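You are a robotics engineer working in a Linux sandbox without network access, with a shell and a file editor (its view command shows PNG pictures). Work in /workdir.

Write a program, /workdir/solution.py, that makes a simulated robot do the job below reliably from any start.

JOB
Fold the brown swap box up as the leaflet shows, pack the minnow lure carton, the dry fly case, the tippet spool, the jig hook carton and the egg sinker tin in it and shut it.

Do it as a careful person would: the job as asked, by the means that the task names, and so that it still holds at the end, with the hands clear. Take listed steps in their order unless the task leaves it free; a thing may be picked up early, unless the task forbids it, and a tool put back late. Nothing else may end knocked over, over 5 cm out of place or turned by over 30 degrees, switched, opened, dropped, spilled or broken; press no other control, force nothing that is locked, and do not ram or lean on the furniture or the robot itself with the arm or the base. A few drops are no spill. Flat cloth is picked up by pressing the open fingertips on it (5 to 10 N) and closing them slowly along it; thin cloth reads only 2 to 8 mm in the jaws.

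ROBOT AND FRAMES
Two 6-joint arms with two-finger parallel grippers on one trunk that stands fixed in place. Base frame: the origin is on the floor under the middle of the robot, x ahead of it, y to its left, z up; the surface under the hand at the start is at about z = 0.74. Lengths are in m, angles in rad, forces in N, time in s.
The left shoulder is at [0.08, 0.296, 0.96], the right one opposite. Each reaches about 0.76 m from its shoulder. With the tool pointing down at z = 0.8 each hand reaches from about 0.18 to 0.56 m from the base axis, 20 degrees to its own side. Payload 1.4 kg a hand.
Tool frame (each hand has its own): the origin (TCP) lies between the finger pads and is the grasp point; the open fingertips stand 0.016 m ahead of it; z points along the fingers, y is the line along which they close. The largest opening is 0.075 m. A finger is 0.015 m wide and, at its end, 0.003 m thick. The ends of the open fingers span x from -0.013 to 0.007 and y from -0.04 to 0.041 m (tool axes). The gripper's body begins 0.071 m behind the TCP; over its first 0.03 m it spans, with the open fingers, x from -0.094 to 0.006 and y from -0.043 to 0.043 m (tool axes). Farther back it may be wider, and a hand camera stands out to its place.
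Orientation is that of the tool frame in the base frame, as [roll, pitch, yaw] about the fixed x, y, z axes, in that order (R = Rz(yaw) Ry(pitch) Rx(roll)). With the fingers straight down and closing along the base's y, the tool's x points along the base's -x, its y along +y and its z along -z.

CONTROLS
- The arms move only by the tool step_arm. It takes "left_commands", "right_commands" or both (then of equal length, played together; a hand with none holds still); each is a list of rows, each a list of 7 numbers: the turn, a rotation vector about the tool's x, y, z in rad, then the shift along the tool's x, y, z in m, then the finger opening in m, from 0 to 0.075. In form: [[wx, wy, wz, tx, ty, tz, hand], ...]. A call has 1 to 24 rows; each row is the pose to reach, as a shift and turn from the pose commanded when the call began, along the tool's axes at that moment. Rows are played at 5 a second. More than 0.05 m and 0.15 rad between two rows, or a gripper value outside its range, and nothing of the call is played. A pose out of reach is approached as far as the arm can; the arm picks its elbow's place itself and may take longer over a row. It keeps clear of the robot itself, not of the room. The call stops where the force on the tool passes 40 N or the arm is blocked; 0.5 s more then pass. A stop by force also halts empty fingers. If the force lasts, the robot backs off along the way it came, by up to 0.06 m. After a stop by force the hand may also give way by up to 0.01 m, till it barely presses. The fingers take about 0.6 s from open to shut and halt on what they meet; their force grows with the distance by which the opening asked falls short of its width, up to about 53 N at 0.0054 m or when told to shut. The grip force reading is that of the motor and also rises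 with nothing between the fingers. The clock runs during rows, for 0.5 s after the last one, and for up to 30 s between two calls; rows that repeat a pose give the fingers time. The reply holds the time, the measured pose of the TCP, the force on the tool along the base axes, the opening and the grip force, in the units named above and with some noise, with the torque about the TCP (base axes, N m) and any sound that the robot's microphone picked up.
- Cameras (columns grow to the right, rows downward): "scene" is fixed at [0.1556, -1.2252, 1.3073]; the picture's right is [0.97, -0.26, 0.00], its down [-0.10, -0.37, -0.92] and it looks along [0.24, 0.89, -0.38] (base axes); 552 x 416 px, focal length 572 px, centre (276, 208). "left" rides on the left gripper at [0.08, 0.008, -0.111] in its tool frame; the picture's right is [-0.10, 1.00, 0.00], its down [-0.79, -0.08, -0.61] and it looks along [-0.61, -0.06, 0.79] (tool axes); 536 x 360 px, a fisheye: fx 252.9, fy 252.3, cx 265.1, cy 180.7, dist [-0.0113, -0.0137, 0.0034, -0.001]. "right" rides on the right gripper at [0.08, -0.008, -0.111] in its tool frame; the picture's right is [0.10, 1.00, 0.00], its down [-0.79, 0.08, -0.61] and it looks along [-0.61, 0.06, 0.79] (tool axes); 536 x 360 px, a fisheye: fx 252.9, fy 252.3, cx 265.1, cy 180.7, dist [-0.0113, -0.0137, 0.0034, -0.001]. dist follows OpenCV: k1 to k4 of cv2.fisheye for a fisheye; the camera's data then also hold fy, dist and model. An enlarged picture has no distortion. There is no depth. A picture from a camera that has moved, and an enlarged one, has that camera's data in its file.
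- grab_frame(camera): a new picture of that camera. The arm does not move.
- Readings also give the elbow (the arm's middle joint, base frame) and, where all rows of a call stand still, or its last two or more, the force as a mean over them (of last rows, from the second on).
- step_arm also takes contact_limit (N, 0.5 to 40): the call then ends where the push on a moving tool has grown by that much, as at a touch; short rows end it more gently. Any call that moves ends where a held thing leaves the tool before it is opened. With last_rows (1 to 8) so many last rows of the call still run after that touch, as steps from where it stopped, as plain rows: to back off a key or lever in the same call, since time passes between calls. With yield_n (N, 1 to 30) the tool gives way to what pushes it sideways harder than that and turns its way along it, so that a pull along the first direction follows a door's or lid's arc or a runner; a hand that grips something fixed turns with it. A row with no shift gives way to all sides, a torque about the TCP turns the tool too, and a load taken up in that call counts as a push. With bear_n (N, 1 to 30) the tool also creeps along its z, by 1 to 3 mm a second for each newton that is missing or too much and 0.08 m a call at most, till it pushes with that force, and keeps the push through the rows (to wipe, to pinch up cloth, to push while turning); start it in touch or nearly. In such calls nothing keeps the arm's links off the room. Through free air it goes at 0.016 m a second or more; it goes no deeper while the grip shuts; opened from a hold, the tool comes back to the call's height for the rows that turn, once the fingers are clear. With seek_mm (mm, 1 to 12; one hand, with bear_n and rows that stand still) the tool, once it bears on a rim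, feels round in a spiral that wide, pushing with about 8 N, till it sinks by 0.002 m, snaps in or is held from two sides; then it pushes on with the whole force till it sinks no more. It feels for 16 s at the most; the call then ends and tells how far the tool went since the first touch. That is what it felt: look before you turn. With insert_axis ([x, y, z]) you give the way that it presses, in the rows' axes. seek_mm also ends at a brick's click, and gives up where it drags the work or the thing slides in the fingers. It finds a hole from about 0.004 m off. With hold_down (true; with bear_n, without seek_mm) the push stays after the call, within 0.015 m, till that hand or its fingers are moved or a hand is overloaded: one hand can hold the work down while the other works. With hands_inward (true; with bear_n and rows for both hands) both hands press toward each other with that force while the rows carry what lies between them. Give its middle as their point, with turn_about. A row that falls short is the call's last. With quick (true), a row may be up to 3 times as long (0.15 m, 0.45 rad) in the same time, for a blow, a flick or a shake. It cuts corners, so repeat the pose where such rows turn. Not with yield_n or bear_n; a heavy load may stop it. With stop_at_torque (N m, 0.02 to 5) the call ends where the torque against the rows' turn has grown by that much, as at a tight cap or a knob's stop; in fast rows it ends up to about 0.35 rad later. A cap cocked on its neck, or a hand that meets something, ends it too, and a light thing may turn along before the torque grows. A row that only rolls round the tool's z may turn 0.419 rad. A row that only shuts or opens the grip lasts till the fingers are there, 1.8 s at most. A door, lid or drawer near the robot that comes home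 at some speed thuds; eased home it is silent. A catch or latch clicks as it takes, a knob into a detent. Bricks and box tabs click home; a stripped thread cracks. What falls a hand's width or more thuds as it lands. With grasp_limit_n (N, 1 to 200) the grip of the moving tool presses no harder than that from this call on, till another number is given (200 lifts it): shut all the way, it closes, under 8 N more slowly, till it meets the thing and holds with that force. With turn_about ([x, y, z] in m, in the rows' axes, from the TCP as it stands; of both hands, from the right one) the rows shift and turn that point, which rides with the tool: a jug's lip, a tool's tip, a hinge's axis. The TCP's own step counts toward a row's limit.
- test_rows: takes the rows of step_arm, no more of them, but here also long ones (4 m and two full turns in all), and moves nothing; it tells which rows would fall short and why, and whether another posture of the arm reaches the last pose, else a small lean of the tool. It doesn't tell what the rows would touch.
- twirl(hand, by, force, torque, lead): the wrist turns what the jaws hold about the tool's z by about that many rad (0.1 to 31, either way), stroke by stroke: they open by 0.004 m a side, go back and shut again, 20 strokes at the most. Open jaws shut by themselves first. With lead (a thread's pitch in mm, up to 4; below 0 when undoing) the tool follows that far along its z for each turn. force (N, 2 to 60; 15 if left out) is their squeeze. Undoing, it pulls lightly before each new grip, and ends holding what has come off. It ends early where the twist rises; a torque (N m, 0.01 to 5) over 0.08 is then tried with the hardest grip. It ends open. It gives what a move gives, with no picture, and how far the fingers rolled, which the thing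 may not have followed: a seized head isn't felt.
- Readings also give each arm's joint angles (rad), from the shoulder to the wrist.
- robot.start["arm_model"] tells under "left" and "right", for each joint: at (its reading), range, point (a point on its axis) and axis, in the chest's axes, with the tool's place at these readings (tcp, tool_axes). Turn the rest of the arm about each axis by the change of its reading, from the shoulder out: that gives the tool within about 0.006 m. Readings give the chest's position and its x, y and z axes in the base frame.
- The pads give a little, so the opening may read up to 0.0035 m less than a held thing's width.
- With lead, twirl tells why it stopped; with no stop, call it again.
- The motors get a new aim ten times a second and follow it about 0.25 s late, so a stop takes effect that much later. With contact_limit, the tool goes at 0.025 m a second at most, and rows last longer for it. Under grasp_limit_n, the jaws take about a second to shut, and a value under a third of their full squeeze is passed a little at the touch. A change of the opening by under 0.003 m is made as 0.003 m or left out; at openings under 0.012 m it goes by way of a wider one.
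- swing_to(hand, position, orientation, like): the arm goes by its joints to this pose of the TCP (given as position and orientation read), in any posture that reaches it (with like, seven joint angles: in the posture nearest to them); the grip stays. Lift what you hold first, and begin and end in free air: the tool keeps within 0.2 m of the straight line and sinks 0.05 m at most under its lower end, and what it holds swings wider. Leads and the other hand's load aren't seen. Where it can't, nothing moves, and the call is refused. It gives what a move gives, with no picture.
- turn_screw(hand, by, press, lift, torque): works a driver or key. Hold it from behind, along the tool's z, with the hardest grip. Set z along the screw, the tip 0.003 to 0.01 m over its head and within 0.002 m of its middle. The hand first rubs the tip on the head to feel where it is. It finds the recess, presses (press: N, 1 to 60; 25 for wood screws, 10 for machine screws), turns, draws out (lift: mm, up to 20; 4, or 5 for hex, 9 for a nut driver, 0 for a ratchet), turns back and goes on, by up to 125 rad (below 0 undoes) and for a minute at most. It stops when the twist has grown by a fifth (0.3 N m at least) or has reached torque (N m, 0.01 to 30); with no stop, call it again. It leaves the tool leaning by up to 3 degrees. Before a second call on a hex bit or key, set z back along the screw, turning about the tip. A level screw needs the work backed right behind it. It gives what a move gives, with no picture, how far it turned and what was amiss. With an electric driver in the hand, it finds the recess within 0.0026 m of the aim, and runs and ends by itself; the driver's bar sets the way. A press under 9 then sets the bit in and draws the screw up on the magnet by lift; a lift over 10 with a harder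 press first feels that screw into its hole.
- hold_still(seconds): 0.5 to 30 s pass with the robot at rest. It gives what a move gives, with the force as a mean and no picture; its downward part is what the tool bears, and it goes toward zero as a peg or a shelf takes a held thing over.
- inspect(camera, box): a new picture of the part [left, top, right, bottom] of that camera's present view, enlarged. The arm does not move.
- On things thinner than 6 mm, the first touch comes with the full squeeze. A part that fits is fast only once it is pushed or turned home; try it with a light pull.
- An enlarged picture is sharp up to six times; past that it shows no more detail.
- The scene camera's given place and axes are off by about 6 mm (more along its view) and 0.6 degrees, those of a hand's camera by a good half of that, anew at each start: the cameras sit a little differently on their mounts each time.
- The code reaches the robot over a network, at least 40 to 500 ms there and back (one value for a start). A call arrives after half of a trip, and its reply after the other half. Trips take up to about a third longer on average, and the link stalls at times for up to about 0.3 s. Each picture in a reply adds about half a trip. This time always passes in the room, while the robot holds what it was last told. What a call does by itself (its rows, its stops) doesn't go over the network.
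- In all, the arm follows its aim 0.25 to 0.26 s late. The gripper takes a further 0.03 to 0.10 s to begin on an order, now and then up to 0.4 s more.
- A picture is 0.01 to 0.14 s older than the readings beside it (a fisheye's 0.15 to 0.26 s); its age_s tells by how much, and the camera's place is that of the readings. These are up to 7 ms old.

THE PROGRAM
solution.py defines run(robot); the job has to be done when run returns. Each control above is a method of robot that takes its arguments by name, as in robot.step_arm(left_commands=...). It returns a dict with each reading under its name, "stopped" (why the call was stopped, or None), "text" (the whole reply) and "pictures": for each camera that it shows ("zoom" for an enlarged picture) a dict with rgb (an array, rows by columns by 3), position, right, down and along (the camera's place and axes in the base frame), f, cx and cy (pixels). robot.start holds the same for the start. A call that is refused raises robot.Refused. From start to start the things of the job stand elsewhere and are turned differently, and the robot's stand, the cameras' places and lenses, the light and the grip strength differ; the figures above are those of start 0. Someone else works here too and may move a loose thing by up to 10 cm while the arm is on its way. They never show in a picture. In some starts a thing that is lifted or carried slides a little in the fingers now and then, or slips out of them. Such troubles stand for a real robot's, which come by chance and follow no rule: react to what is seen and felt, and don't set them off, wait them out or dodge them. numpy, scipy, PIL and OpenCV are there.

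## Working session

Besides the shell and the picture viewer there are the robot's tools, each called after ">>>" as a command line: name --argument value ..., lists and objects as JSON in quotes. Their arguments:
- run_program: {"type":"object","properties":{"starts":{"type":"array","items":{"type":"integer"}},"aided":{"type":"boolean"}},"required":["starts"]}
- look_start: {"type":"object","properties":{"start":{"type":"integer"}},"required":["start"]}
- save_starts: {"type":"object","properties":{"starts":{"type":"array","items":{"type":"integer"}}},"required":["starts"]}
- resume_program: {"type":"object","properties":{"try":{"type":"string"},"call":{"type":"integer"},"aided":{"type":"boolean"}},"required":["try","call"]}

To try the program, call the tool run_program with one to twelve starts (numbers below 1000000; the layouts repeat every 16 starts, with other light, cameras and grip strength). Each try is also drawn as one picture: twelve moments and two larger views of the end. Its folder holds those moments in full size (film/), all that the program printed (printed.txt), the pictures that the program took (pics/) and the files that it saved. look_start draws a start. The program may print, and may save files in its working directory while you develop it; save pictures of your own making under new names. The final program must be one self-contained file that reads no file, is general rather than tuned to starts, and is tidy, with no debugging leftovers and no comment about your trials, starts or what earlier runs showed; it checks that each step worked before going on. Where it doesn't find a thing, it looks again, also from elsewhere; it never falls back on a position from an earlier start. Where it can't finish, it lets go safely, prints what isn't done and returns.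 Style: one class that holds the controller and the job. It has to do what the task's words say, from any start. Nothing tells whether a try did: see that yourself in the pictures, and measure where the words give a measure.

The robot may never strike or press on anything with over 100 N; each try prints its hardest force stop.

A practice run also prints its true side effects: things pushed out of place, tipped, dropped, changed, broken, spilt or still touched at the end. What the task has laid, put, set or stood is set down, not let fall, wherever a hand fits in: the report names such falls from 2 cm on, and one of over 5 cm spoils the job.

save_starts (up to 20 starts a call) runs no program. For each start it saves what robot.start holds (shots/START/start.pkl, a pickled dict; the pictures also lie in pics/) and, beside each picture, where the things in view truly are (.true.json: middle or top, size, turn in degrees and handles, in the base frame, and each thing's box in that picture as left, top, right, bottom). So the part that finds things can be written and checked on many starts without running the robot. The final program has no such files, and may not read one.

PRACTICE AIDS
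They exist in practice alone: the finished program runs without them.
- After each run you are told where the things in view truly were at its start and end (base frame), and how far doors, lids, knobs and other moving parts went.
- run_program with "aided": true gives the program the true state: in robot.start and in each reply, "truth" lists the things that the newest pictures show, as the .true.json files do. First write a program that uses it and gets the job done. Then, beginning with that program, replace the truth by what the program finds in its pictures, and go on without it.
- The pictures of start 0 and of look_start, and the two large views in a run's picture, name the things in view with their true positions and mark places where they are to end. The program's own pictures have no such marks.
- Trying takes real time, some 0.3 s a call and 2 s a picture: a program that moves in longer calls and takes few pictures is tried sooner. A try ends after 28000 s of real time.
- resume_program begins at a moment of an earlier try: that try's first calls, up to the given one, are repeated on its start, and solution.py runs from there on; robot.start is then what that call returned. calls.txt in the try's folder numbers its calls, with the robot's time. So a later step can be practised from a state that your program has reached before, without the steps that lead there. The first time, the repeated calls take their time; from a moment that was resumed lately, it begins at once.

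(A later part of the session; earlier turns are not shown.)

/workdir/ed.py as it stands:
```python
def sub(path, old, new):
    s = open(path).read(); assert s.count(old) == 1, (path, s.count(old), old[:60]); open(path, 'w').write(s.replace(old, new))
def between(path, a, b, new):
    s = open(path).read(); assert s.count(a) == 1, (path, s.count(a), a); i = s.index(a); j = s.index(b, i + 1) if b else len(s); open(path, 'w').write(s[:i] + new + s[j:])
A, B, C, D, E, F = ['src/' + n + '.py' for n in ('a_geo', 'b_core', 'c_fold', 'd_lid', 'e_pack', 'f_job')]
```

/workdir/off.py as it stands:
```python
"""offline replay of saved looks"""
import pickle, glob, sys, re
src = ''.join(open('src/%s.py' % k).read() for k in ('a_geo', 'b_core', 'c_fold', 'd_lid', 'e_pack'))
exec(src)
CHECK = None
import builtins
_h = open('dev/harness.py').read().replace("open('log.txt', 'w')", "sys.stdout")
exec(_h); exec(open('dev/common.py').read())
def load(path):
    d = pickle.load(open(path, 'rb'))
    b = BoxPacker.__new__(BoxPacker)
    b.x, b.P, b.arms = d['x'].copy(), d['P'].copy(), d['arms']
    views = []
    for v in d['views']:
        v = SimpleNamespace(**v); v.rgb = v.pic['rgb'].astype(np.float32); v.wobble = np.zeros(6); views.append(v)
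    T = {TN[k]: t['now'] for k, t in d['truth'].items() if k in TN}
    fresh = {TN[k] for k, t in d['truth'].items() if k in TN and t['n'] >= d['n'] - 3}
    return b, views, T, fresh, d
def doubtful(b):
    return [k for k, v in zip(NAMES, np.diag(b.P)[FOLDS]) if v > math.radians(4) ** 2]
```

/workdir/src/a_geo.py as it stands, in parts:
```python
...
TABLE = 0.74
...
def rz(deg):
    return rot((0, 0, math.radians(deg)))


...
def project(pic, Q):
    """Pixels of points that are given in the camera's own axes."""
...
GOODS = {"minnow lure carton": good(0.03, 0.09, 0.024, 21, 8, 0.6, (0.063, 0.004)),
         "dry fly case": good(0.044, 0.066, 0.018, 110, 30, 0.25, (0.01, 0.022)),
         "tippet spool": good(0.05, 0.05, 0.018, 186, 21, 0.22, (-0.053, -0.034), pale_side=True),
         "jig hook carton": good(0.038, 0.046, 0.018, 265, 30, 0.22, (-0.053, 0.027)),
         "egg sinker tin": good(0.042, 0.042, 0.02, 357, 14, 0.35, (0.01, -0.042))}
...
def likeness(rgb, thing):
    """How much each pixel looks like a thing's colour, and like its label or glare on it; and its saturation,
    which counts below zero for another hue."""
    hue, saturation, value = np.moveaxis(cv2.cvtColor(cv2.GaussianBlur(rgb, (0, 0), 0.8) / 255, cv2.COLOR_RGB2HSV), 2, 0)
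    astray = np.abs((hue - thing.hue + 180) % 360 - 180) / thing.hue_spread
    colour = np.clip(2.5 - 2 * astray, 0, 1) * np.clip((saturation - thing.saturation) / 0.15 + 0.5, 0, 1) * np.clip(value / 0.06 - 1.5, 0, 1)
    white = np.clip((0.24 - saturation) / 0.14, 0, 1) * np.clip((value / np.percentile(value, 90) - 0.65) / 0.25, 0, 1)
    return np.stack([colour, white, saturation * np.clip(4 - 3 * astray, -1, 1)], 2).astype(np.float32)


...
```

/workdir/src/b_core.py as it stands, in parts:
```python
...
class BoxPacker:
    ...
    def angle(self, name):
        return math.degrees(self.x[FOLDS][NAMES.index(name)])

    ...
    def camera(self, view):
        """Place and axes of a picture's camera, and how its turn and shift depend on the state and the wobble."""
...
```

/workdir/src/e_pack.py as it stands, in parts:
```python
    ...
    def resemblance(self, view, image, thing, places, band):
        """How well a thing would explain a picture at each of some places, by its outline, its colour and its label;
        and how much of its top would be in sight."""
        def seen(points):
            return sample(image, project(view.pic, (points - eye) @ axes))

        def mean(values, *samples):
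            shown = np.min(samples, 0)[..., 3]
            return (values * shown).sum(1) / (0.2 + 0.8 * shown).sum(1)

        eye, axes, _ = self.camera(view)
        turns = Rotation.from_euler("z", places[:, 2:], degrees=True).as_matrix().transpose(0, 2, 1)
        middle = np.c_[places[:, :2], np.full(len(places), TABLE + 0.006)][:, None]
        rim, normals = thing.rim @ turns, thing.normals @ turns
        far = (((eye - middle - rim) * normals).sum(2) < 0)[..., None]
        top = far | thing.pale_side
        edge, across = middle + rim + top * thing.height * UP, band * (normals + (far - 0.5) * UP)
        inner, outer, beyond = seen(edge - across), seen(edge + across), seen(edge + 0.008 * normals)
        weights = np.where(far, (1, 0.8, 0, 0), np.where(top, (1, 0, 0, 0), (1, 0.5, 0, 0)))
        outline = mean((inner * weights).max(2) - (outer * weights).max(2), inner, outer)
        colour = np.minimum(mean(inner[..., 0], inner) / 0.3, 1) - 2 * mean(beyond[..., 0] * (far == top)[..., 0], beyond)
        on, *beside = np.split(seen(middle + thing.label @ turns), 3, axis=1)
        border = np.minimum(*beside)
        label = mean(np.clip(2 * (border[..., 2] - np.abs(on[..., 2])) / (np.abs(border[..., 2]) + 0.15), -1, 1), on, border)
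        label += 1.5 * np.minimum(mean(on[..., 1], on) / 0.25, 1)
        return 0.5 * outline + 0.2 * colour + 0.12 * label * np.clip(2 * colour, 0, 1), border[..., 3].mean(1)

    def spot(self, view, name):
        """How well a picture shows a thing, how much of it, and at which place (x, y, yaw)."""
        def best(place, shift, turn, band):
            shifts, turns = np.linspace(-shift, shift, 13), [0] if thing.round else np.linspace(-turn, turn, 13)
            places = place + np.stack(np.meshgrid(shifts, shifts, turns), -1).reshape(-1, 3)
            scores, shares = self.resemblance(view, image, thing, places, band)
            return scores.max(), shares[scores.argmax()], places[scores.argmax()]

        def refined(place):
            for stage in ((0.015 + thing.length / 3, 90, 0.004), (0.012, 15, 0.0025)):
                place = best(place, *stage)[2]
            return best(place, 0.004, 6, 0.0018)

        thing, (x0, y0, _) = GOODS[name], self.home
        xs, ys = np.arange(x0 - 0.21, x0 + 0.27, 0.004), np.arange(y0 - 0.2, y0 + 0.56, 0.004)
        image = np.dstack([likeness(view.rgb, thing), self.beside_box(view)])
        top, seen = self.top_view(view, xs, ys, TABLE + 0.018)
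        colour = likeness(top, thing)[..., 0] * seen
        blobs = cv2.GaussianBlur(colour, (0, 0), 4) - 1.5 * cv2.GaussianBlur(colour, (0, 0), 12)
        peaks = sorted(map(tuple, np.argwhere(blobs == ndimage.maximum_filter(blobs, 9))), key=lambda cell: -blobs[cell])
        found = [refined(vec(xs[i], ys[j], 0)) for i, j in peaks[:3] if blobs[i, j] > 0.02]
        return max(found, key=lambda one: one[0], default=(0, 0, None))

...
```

View /workdir/v/a.jpg

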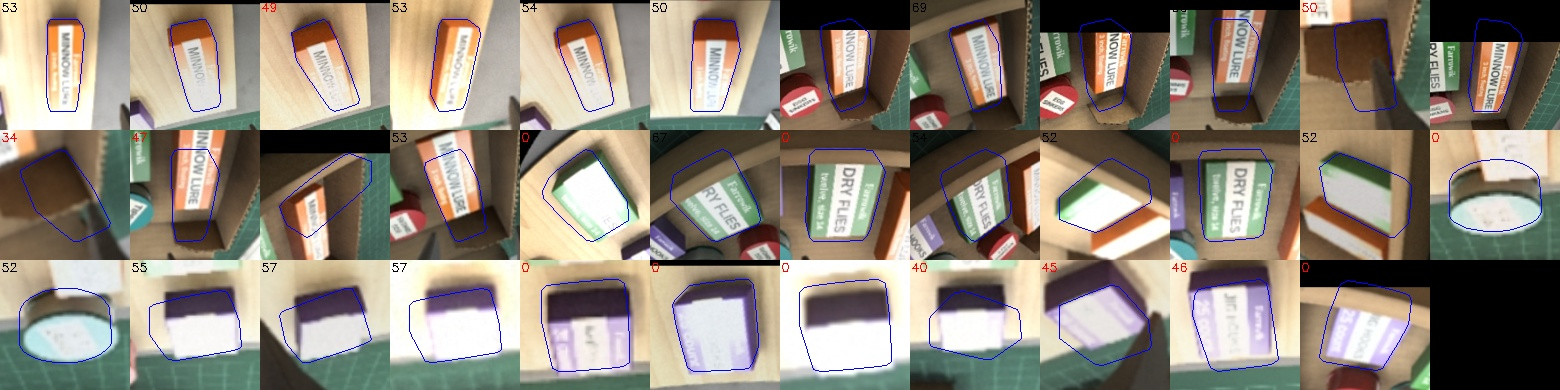

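```bash
cd /workdir && cat > t29.py <<'E'
from off import *
from multiprocessing import Pool
n='minnow lure carton'; th=GOODS[n]
def one(f):
    b,views,T,fresh,d=load(f); v=views[0]; b.home=d['home']; t=d['truth'][n]
    if v.camera!='left' or t['n']!=d['n'] or b.angle('front')<80: return
    off=b.x[:2]-d['truth']['brown swap box']['centre'][:2]; eye,ax,_=b.camera(v)
    def mask(k):
        uv=np.concatenate([project(v.pic,((th.rim+k*th.normals)@rz(t['yaw']-90).T+(*(t['centre'][:2]+off),TABLE+.006+h)-eye)@ax) for h in(0,th.height)])
        m=np.zeros(v.hidden.shape,np.uint8); cv2.fillConvexPoly(m,cv2.convexHull(uv.astype(np.int32)),1); return m>0
    hsv=cv2.cvtColor(cv2.GaussianBlur(v.rgb,(0,0),.8)/255,cv2.COLOR_RGB2HSV); ok=(v.hidden==0)&(hsv[...,1]>.3)&(hsv[...,0]<45)
    return hsv[mask(0)&ok][::5],hsv[~mask(.015)&ok][::40]
with Pool(2) as p: R=[r for r in p.map(one,sorted(glob.glob('runs/05[4-6]*/g_*.pkl'))[::2],8) if r]
A,B=(np.concatenate(x) for x in zip(*R))
for lo,hi in((.08,.15),(.15,.22),(.22,.3),(.3,.4),(.4,.55),(.55,.75),(.75,.95),(.95,1.1)):
    o=''
    for X,s0 in((A,.55),(B,.3)):
        x=X[(X[:,2]>lo)&(X[:,2]<=hi)&(X[:,1]>s0)]; o+='  n %6d hue %s sat %s'%(len(x),np.percentile(x[:,0],[2,20,50,90]).round(),np.percentile(x[:,1],[20,50,90,99]).round(2))
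    print(lo,o)
E
OMP_NUM_THREADS=1 python3 t29.py
```

```text
0.08   n    248 hue [19. 21. 22. 27.] sat [0.68 0.8  0.89 0.91]  n   2516 hue [ 7. 27. 32. 39.] sat [0.39 0.47 0.65 0.84]
0.15   n   1842 hue [18. 20. 21. 25.] sat [0.7  0.84 0.9  0.93]  n  10210 hue [10. 29. 33. 39.] sat [0.37 0.45 0.57 0.76]
0.22   n   3700 hue [17. 19. 21. 24.] sat [0.67 0.8  0.88 0.92]  n  21719 hue [16. 30. 33. 38.] sat [0.37 0.43 0.55 0.75]
0.3   n   4561 hue [17. 20. 21. 23.] sat [0.66 0.78 0.86 0.9 ]  n  28060 hue [19. 30. 33. 37.] sat [0.34 0.4  0.52 0.76]
0.4   n   7816 hue [17. 19. 21. 23.] sat [0.63 0.77 0.87 0.9 ]  n  38717 hue [17. 31. 34. 36.] sat [0.34 0.38 0.47 0.73]
0.55   n   8224 hue [19. 20. 21. 24.] sat [0.62 0.73 0.86 0.88]  n  36650 hue [21. 32. 35. 38.] sat [0.34 0.38 0.44 0.56]
0.75   n   6626 hue [20. 21. 23. 26.] sat [0.59 0.68 0.83 0.87]  n  25336 hue [29. 33. 36. 41.] sat [0.32 0.35 0.41 0.48]
0.95   n   1891 hue [21. 24. 26. 31.] sat [0.58 0.63 0.74 0.81]  n   3771 hue [31. 36. 39. 42.] sat [0.31 0.33 0.37 0.43]
```

```bash
cd /workdir && cat > /tmp/e.py <<'E'
from ed import *
between(A, "    astray = np.abs(", "    white = np.clip", '''    astray = np.abs((hue - thing.hue + 180) % 360 - 180) - thing.hue_spread
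    colour = np.clip(0.5 - 2 * astray / thing.hue_spread, 0, 1) * np.clip(value / 0.06 - 1.2, 0, 1)
    colour *= np.clip((saturation - thing.saturation) / 0.15 + 0.5, 0, 1)
''')
sub(A, "np.clip(4 - 3 * astray, -1, 1)", "np.clip((20 - astray) / 8, -1, 1)")
between(E, "        label += 1.5 *", "    def spot(", '''        white = np.minimum(mean(on[..., 1], on) / 0.2, 1)
        score = 0.5 * outline + 0.2 * colour + (0.15 * label + 0.15 * white) * np.clip(2 * colour, 0, 1)
        return score * (0.6 + 0.4 * white), border[..., 3].mean(1)

''')
sub(E, "(0.2 + 0.8 * shown)", "(0.3 + 0.7 * shown)")
sub(E, "blobs[i, j] > 0.02", "blobs[i, j] > 0.008")
E
PYTHONPATH=. python3 /tmp/e.py; OMP_NUM_THREADS=1 OPENBLAS_NUM_THREADS=1 python3 t28.py | cut -c1-190
```

```text
minnow out acc 83 bad 4 missed 7/75 score [0.57 0.75] err [4.7 9.9] [1. 4.] false [60, 57, 55, 54] miss [53, 51, 46] | bad 87:12/0 77:12/0 61:16/1 56:22/0
minnow box acc 74 bad 14 missed 17/46 score [0.6  0.71] err [3.1 8.3] [1. 2.] false [65, 64, 63, 60] miss [54, 52, 49, 46, 33, 26] | bad 80:13/0 77:19/0 70:32/2 67:35/0 66:14/2 64:25/3 64:14
dry fl out acc 131 bad 4 missed 0/103 score [0.65 0.84] err [4.5 9.4] [1. 4.] false [28, 26, 22, 20] miss [] | bad 92:12/1 89:12/2 83:11/0 81:14/1
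dry fl box acc 59 bad 2 missed 4/53 score [0.66 0.79] err [3.9 6.6] [1. 4.] false [53, 33, 33, 24] miss [55, 46] | bad 79:12/4 64:19/2
tippet out acc 82 bad 1 missed 2/61 score [0.67 0.92] err [4.5 8. ] [0. 0.] false [40, 38, 37, 36] miss [51] | bad 82:11/0
tippet box acc 80 bad 3 missed 0/65 score [0.93 0.98] err [3.1 7.7] [0. 0.] false [34, 27, 8, 7] miss [] | bad 99:13/0 93:11/0 91:12/0
jig ho out acc 126 bad 4 missed 25/109 score [0.6  0.75] err [4.9 8.8] [1. 6.] false [24, 18, 14, 4] miss [55, 52, 48, 43, 39, 34, 24, 0, 0] | bad 70:12/0 69:11/3 68:11/0 59:12/2
jig ho box acc 55 bad 1 missed 0/47 score [0.67 0.8 ] err [3.3 6.4] [2. 6.] false [] miss [] | bad 78:15/6
egg si out acc 116 bad 1 missed 0/60 score [0.7 0.9] err [4.2 8.5] [0. 0.] false [11, 9, 6, 6] miss [] | bad 81:17/0
egg si box acc 62 bad 3 missed 0/49 score [0.71 0.84] err [2.5 8.6] [0. 0.] false [27] miss [] | bad 86:14/0 85:12/0 77:11/0
```

View /workdir/v/a.jpg

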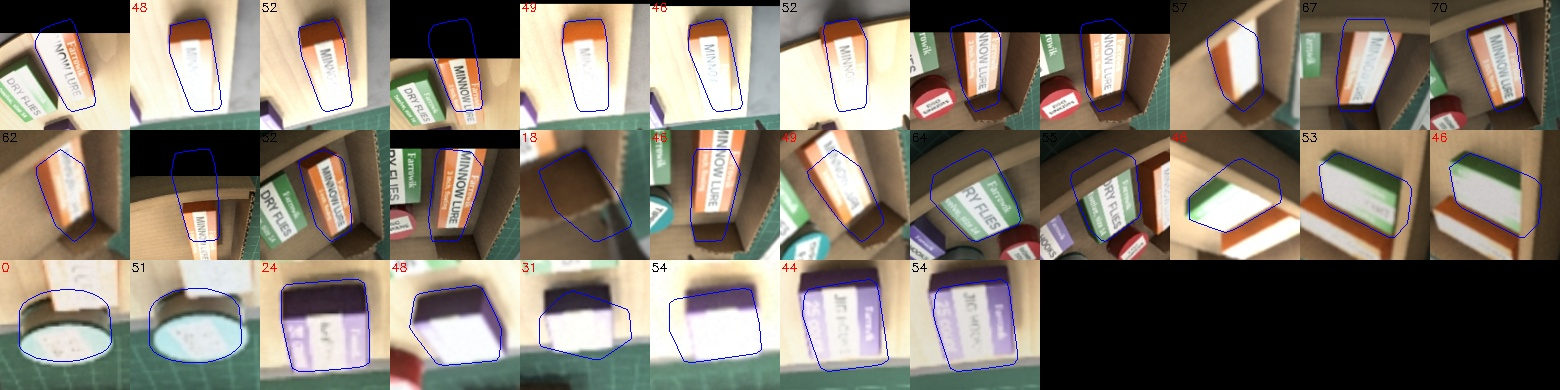

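```bash
cd /workdir && cat src/e_pack.py && cat src/f_job.py && cat exp/f1.py
```

```text
    # ------------------------------------------------------------------ finding the goods

    def beside_box(self, view):
        """Which pixels of a picture neither the fingers nor the box's walls and lid take up."""
        hidden, (eye, axes, _) = view.hidden.copy(), self.camera(view)
        for panel, R, t in list(zip(PANELS.values(), *self.placed_panels()))[1:]:
            outline = np.linspace(panel.outline, np.roll(panel.outline, -1, 0), 8, axis=1).reshape(-1, 2) @ R.T[:2] + t
            outline[:, 2] = np.maximum(outline[:, 2], TABLE + 0.015)
            cv2.fillPoly(hidden, [project(view.pic, (outline - eye) @ axes).astype(np.int32)], 1)
        return hidden == 0

    def resemblance(self, view, image, thing, places, band):
        """How well a thing would explain a picture at each of some places, by its outline, its colour and its label;
        and how much of its top would be in sight."""
        def seen(points):
            return sample(image, project(view.pic, (points - eye) @ axes))

        def mean(values, *samples):
            shown = np.min(samples, 0)[..., 3]
            return (values * shown).sum(1) / (0.3 + 0.7 * shown).sum(1)

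        eye, axes, _ = self.camera(view)
        turns = Rotation.from_euler("z", places[:, 2:], degrees=True).as_matrix().transpose(0, 2, 1)
        middle = np.c_[places[:, :2], np.full(len(places), TABLE + 0.006)][:, None]
        rim, normals = thing.rim @ turns, thing.normals @ turns
        far = (((eye - middle - rim) * normals).sum(2) < 0)[..., None]
        top = far | thing.pale_side
        edge, across = middle + rim + top * thing.height * UP, band * (normals + (far - 0.5) * UP)
        inner, outer, beyond = seen(edge - across), seen(edge + across), seen(edge + 0.008 * normals)
        weights = np.where(far, (1, 0.8, 0, 0), np.where(top, (1, 0, 0, 0), (1, 0.5, 0, 0)))
        outline = mean((inner * weights).max(2) - (outer * weights).max(2), inner, outer)
        colour = np.minimum(mean(inner[..., 0], inner) / 0.3, 1) - 2 * mean(beyond[..., 0] * (far == top)[..., 0], beyond)
        on, *beside = np.split(seen(middle + thing.label @ turns), 3, axis=1)
        border = np.minimum(*beside)
        label = mean(np.clip(2 * (border[..., 2] - np.abs(on[..., 2])) / (np.abs(border[..., 2]) + 0.15), -1, 1), on, border)
        white = np.minimum(mean(on[..., 1], on) / 0.2, 1)
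        score = 0.5 * outline + 0.2 * colour + (0.15 * label + 0.15 * white) * np.clip(2 * colour, 0, 1)
        return score * (0.6 + 0.4 * white), border[..., 3].mean(1)

    def spot(self, view, name):
        """How well a picture shows a thing, how much of it, and at which place (x, y, yaw)."""
        def best(place, shift, turn, band):
            shifts, turns = np.linspace(-shift, shift, 13), [0] if thing.round else np.linspace(-turn, turn, 13)
            places = place + np.stack(np.meshgrid(shifts, shifts, turns), -1).reshape(-1, 3)
            scores, shares = self.resemblance(view, image, thing, places, band)
            return scores.max(), shares[scores.argmax()], places[scores.argmax()]

        def refined(place):
            for stage in ((0.015 + thing.length / 3, 90, 0.004), (0.012, 15, 0.0025)):
                place = best(place, *stage)[2]
            return best(place, 0.004, 6, 0.0018)

        thing, (x0, y0, _) = GOODS[name], self.home
        xs, ys = np.arange(x0 - 0.21, x0 + 0.27, 0.004), np.arange(y0 - 0.2, y0 + 0.56, 0.004)
        image = np.dstack([likeness(view.rgb, thing), self.beside_box(view)])
        top, seen = self.top_view(view, xs, ys, TABLE + 0.018)
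        colour = likeness(top, thing)[..., 0] * seen
        blobs = cv2.GaussianBlur(colour, (0, 0), 4) - 1.5 * cv2.GaussianBlur(colour, (0, 0), 12)
        peaks = sorted(map(tuple, np.argwhere(blobs == ndimage.maximum_filter(blobs, 9))), key=lambda cell: -blobs[cell])
        found = [refined(vec(xs[i], ys[j], 0)) for i, j in peaks[:3] if blobs[i, j] > 0.008]
        return max(found, key=lambda one: one[0], default=(0, 0, None))

    def locate(self, *names):
        """Find goods afresh with the left hand's camera: from where it is, from above where they were or seem to be,
        then from other places. Tells whether all were found."""
        def search(view):
            for name in list(hints):
                score, share, place = self.spot(view, name)
                self.spotted(view, name, score * np.sign(share - 0.85), place)
                if score > 0.55 and share > 0.85 and view.camera == "left" and np.linalg.norm(place[:2] - self.tool("left")[0][:2]) < 0.17:
                    self.goods[name] = place
                    del hints[name]
                elif score > 0.35:
                    hints[name] = place[:2]

        hints = {name: self.goods.pop(name, self.home + (0, 0.31, 0))[:2] for name in names}
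        search(self.shoot("left"))
        for turn, offset in ((-60, None), (0, None), (-60, (-0.1, 0.32)), (60, None), (0, (0.08, 0.3)), (-90, (0, 0.08)),
                             (90, (0, 0.42)), (-100, None), (0, (0.15, 0.15)), (0, (-0.12, 0.15)), (100, None)):
            if hints and self.oversee("left", vec(*(self.home[:2] + offset if offset else next(iter(hints.values()))), TABLE), 0.11, turn):
                search(self.shoot("left"))
                if hints and turn == 0:
                    search(self.zoom(self.home + (0, 0.25, 0), 0.3))
        return not hints

    # ------------------------------------------------------------------ packing

    def packed(self, name):
        """Tells whether a thing lies in the box, clear of where the wings and the flap come down."""
        x, y, yaw = self.goods.get(name, np.zeros(3))
        rim = self.local(GOODS[name].rim @ rz(yaw).T + (x, y, TABLE))
        return np.abs(rim[:, 0]).max() < 0.09 and -0.076 < rim[:, 1].min() and rim[:, 1].max() < 0.065

    def clearance(self, name, points):
        """How far some points keep from the box's walls and from the other goods."""
        x, y, z = np.moveaxis(self.local(points), -1, 0)
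        gaps = [np.maximum(np.abs(np.maximum(np.abs(x) - 0.104, np.abs(y) - 0.078)) - 0.005, z - 0.047)]
        gaps += [np.maximum(outside(GOODS[other], place, points), z - 0.008 - GOODS[other].height)
                 for other, place in self.goods.items() if other != name]
        return np.min(gaps, axis=(0, -1))

    def free_slot(self, name):
        """A thing's place in the box, or the nearest at which it and the fingers have room."""
        thing, shifts = GOODS[name], np.arange(-0.12, 0.121, 0.003)
        spots = (thing.slot + np.stack(np.meshgrid(shifts, shifts), -1).reshape(-1, 2)) @ np.eye(2, 3)
        spots = spots[(np.abs(spots[:, 0]) + thing.width / 2 < 0.086) & (np.abs(spots[:, 1] + 0.006) + thing.length / 2 < 0.066)]
        shape = np.r_[thing.rim, thing.rim[::4] / 2, jaws(thing.width + 0.008) @ lean(-90, 25, -90).T]
        room = np.minimum(self.clearance(name, self.world(spots[:, None] + shape + CARD * UP)), 0.003)
        return spots[np.argmax(20 * room - np.linalg.norm(spots[:, :2] - thing.slot, axis=1))]

    def slot_paths(self, *spots):
        """Ways to come down on places in the box with a thing between the fingers."""
        for tilt, sway in ((20, 0), (28, 0), (34, 0), (34, 10), (34, 18)):
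            R = self.facing(ry(-sway) @ lean(-90, tilt, -90))
            yield [pose(self.world((*spot[:2], z)), R, 0) for spot in spots for z in (CARRY, 0.032, 0.002)]

    def pick_paths(self, name):
        """Ways to take a thing across its width and carry it over the box, those with room for the fingers first."""
        thing, (x, y, yaw), options = GOODS[name], self.goods[name], []
        over = self.first_fit("left", self.slot_paths(thing.slot))[0]
        tilt, ahead = math.degrees(math.asin(-over.R[2, 0])), math.degrees(self.x[5]) - 90
        widest = min(22, math.degrees((thing.height - 0.008) / thing.width))
        for heading in range(-180, 180, 20) if thing.round else (yaw - 90, yaw + 90):
            for steeper, sway in itertools.product((0, 10, -10, -20, -30, -40), vec(0, 0.5, -0.5, 1, -1) * widest):
                R = rz(heading + 90) @ ry(-sway) @ lean(-90, tilt + steeper, -90)
                room, gap = max((min(self.clearance(name, (x, y, TABLE + 0.008) + jaws(gap) @ R.T), 0.003) + gap / 20, gap)
                                for gap in (min(OPEN, thing.width + 0.028), thing.width + 0.014))
                cost = abs(steeper) + abs(sway) + 5 * (1 - cos(heading - ahead)) - 8000 * room
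                options.append((cost, len(options), R, gap))
        for _, _, R, gap in sorted(options):
            down = [pose(vec(x, y, TABLE + z), R, gap) for z in (0.08, 0.036, 0.004)]
            yield [*down, pose(vec(x, y, TABLE + CARRY), R, 0), pose((down[0].p + over.p) / 2, R @ rot(unrot(R.T @ over.R) / 2)), over]

    def transfer(self, name):
        """Take a thing gently, carry it low, and set it down in the box. Tells whether it stayed between the fingers."""
        def look_again(hand):
            if not self.locate(name):
                raise Failed("the %s is not in sight" % name)

        arm = self.arms["left"]
        if name not in self.goods:
            look_again("left")
        hover, above, touch, lifted, _, over = self.approach("left", lambda: self.pick_paths(name), look_again)
        if np.linalg.norm(self.tool("left")[0] - hover.p) > 0.02:
            self.swing("left", hover)
        self.reach("left", above, step=0.012, within=0.0015)
        self.move("left", touch, step=0.006)
        self.reach("left", pose(vec(*touch.p[:2], self.tool("left")[0][2] + 0.002)), within=0.0015)
        self.probe("left", "astride")
        held = min(self.finger("left", side)[2] for side in (1, -1)) < TABLE + 0.019
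        held = held and self.move("left", *[pose(gap=0)] * 7, grasp_limit_n=GENTLE) and arm.gap > 0.015
        self.probe("left", "grasp")
        if held and self.move("left", lifted, over, step=0.015) and arm.gap > 0.015:
            self.look()
            over, above, down = self.first_fit("left", self.slot_paths(self.free_slot(name)))
            held = self.reach("left", over, above, step=0.012, within=0.0015) and self.move("left", down, down, step=0.005)
            self.probe("left", "laid")
            self.goods[name] = vec(*down.p[:2], math.degrees(self.x[5]))
        else:
            held, self.goods[name] = False, vec(*self.tool("left")[0][:2], 0)
        held = held and arm.gap > 0.015
        self.set_down()
        return held

    def set_down(self):
        """Lower what the left hand holds, unless it is down, let it go and rise."""
        arm, (x, y, z) = self.arms["left"], self.aimed("left")[0]
        if arm.grip == 0 and arm.gap > 0.015 and z > TABLE + 0.01:
            self.move("left", pose(vec(x, y, TABLE + 0.008)), step=0.006)
        self.move("left", *[pose(gap=min(OPEN, arm.gap + 0.01))] * 3)
        self.move("left", pose(vec(x, y, TABLE + 0.08)), step=0.01, grasp_limit_n=200)

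    def pack(self):
        def slots():
            return self.slot_paths(*(thing.slot for thing in GOODS.values()))

        self.stand_tray(dict(left=lambda: (a + b for a in slots() for b in self.flap_paths()), right=self.lid_paths), dict(left=slots))
        self.locate(*GOODS)
        tries, laid = dict.fromkeys(GOODS, 0), dict.fromkeys(GOODS, True)
        while max(tries.values()) < 6:
            waiting = [name for name in GOODS if not self.packed(name) or not laid[name] and tries[name] < 3]
            if waiting:
                name = min(waiting, key=tries.get)
                tries[name] += 1
                laid[name] = self.transfer(name)
                self.locate(name)
            elif self.locate(*GOODS) and all(map(self.packed, GOODS)):
                return
        raise Failed("the %s does not go in" % name)

    # ------------------------------------------------------------------ the job

    def let_go(self):
        """Take both hands off the work and out of the way, as far as that can be done."""
        for action in (self.set_down if self.arms["left"].grip == 0 and self.arms["left"].gap > 0.02 else tuple,
                       lambda: self.withdraw(*HANDS), lambda: self.withdraw("right"), lambda: self.withdraw("left")):
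            try:
                action()
            except (Failed, self.robot.Refused):
                continue

    def persist(self, step):
        """Do a step; after a failure, let go, look at the box and go on with what is left of it. Gives the last trouble."""
        for attempt in range(3):
            try:
                if attempt and self.calibrated:
                    self.relax(3, *(name for name in NAMES[1:] if self.angle(name) > 3))
                    self.look(**self.doubts())
                return step()
            except (Failed, self.robot.Refused) as error:
                trouble = error
                self.remark("TROUBLE", error)
                self.let_go()
        return trouble

    def work(self):
        steps = [(self.find, "find the blank"), (self.fold_sides, "fold up the sides"), (self.fold_ears, "fold in the ears"),
                 (self.fold_front, "fold and lock the front wall"), (self.fold_back, "raise the back wall and the lid"),
                 (self.fold_wings, "fold the lid's wings and flap"), (self.pack, "pack the goods"), (self.shut, "shut the box")]
        for i, (step, _) in enumerate(steps):
            trouble = self.persist(step)
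            if trouble:
                print("Stopped because %s. Not done: %s." % (trouble, "; ".join(words for _, words in steps[i:])))
                return
        self.let_go()
        print("The box is folded, packed and shut.")


def run(robot):
    BoxPacker(robot).work()
SNAPS = ('half', 'squeeze', 'grasp', 'laid', 'raised', 'stood', 'twisted', 'over', 'bent', 'tucked', 'home')
def main(b):
    steps(b)
```

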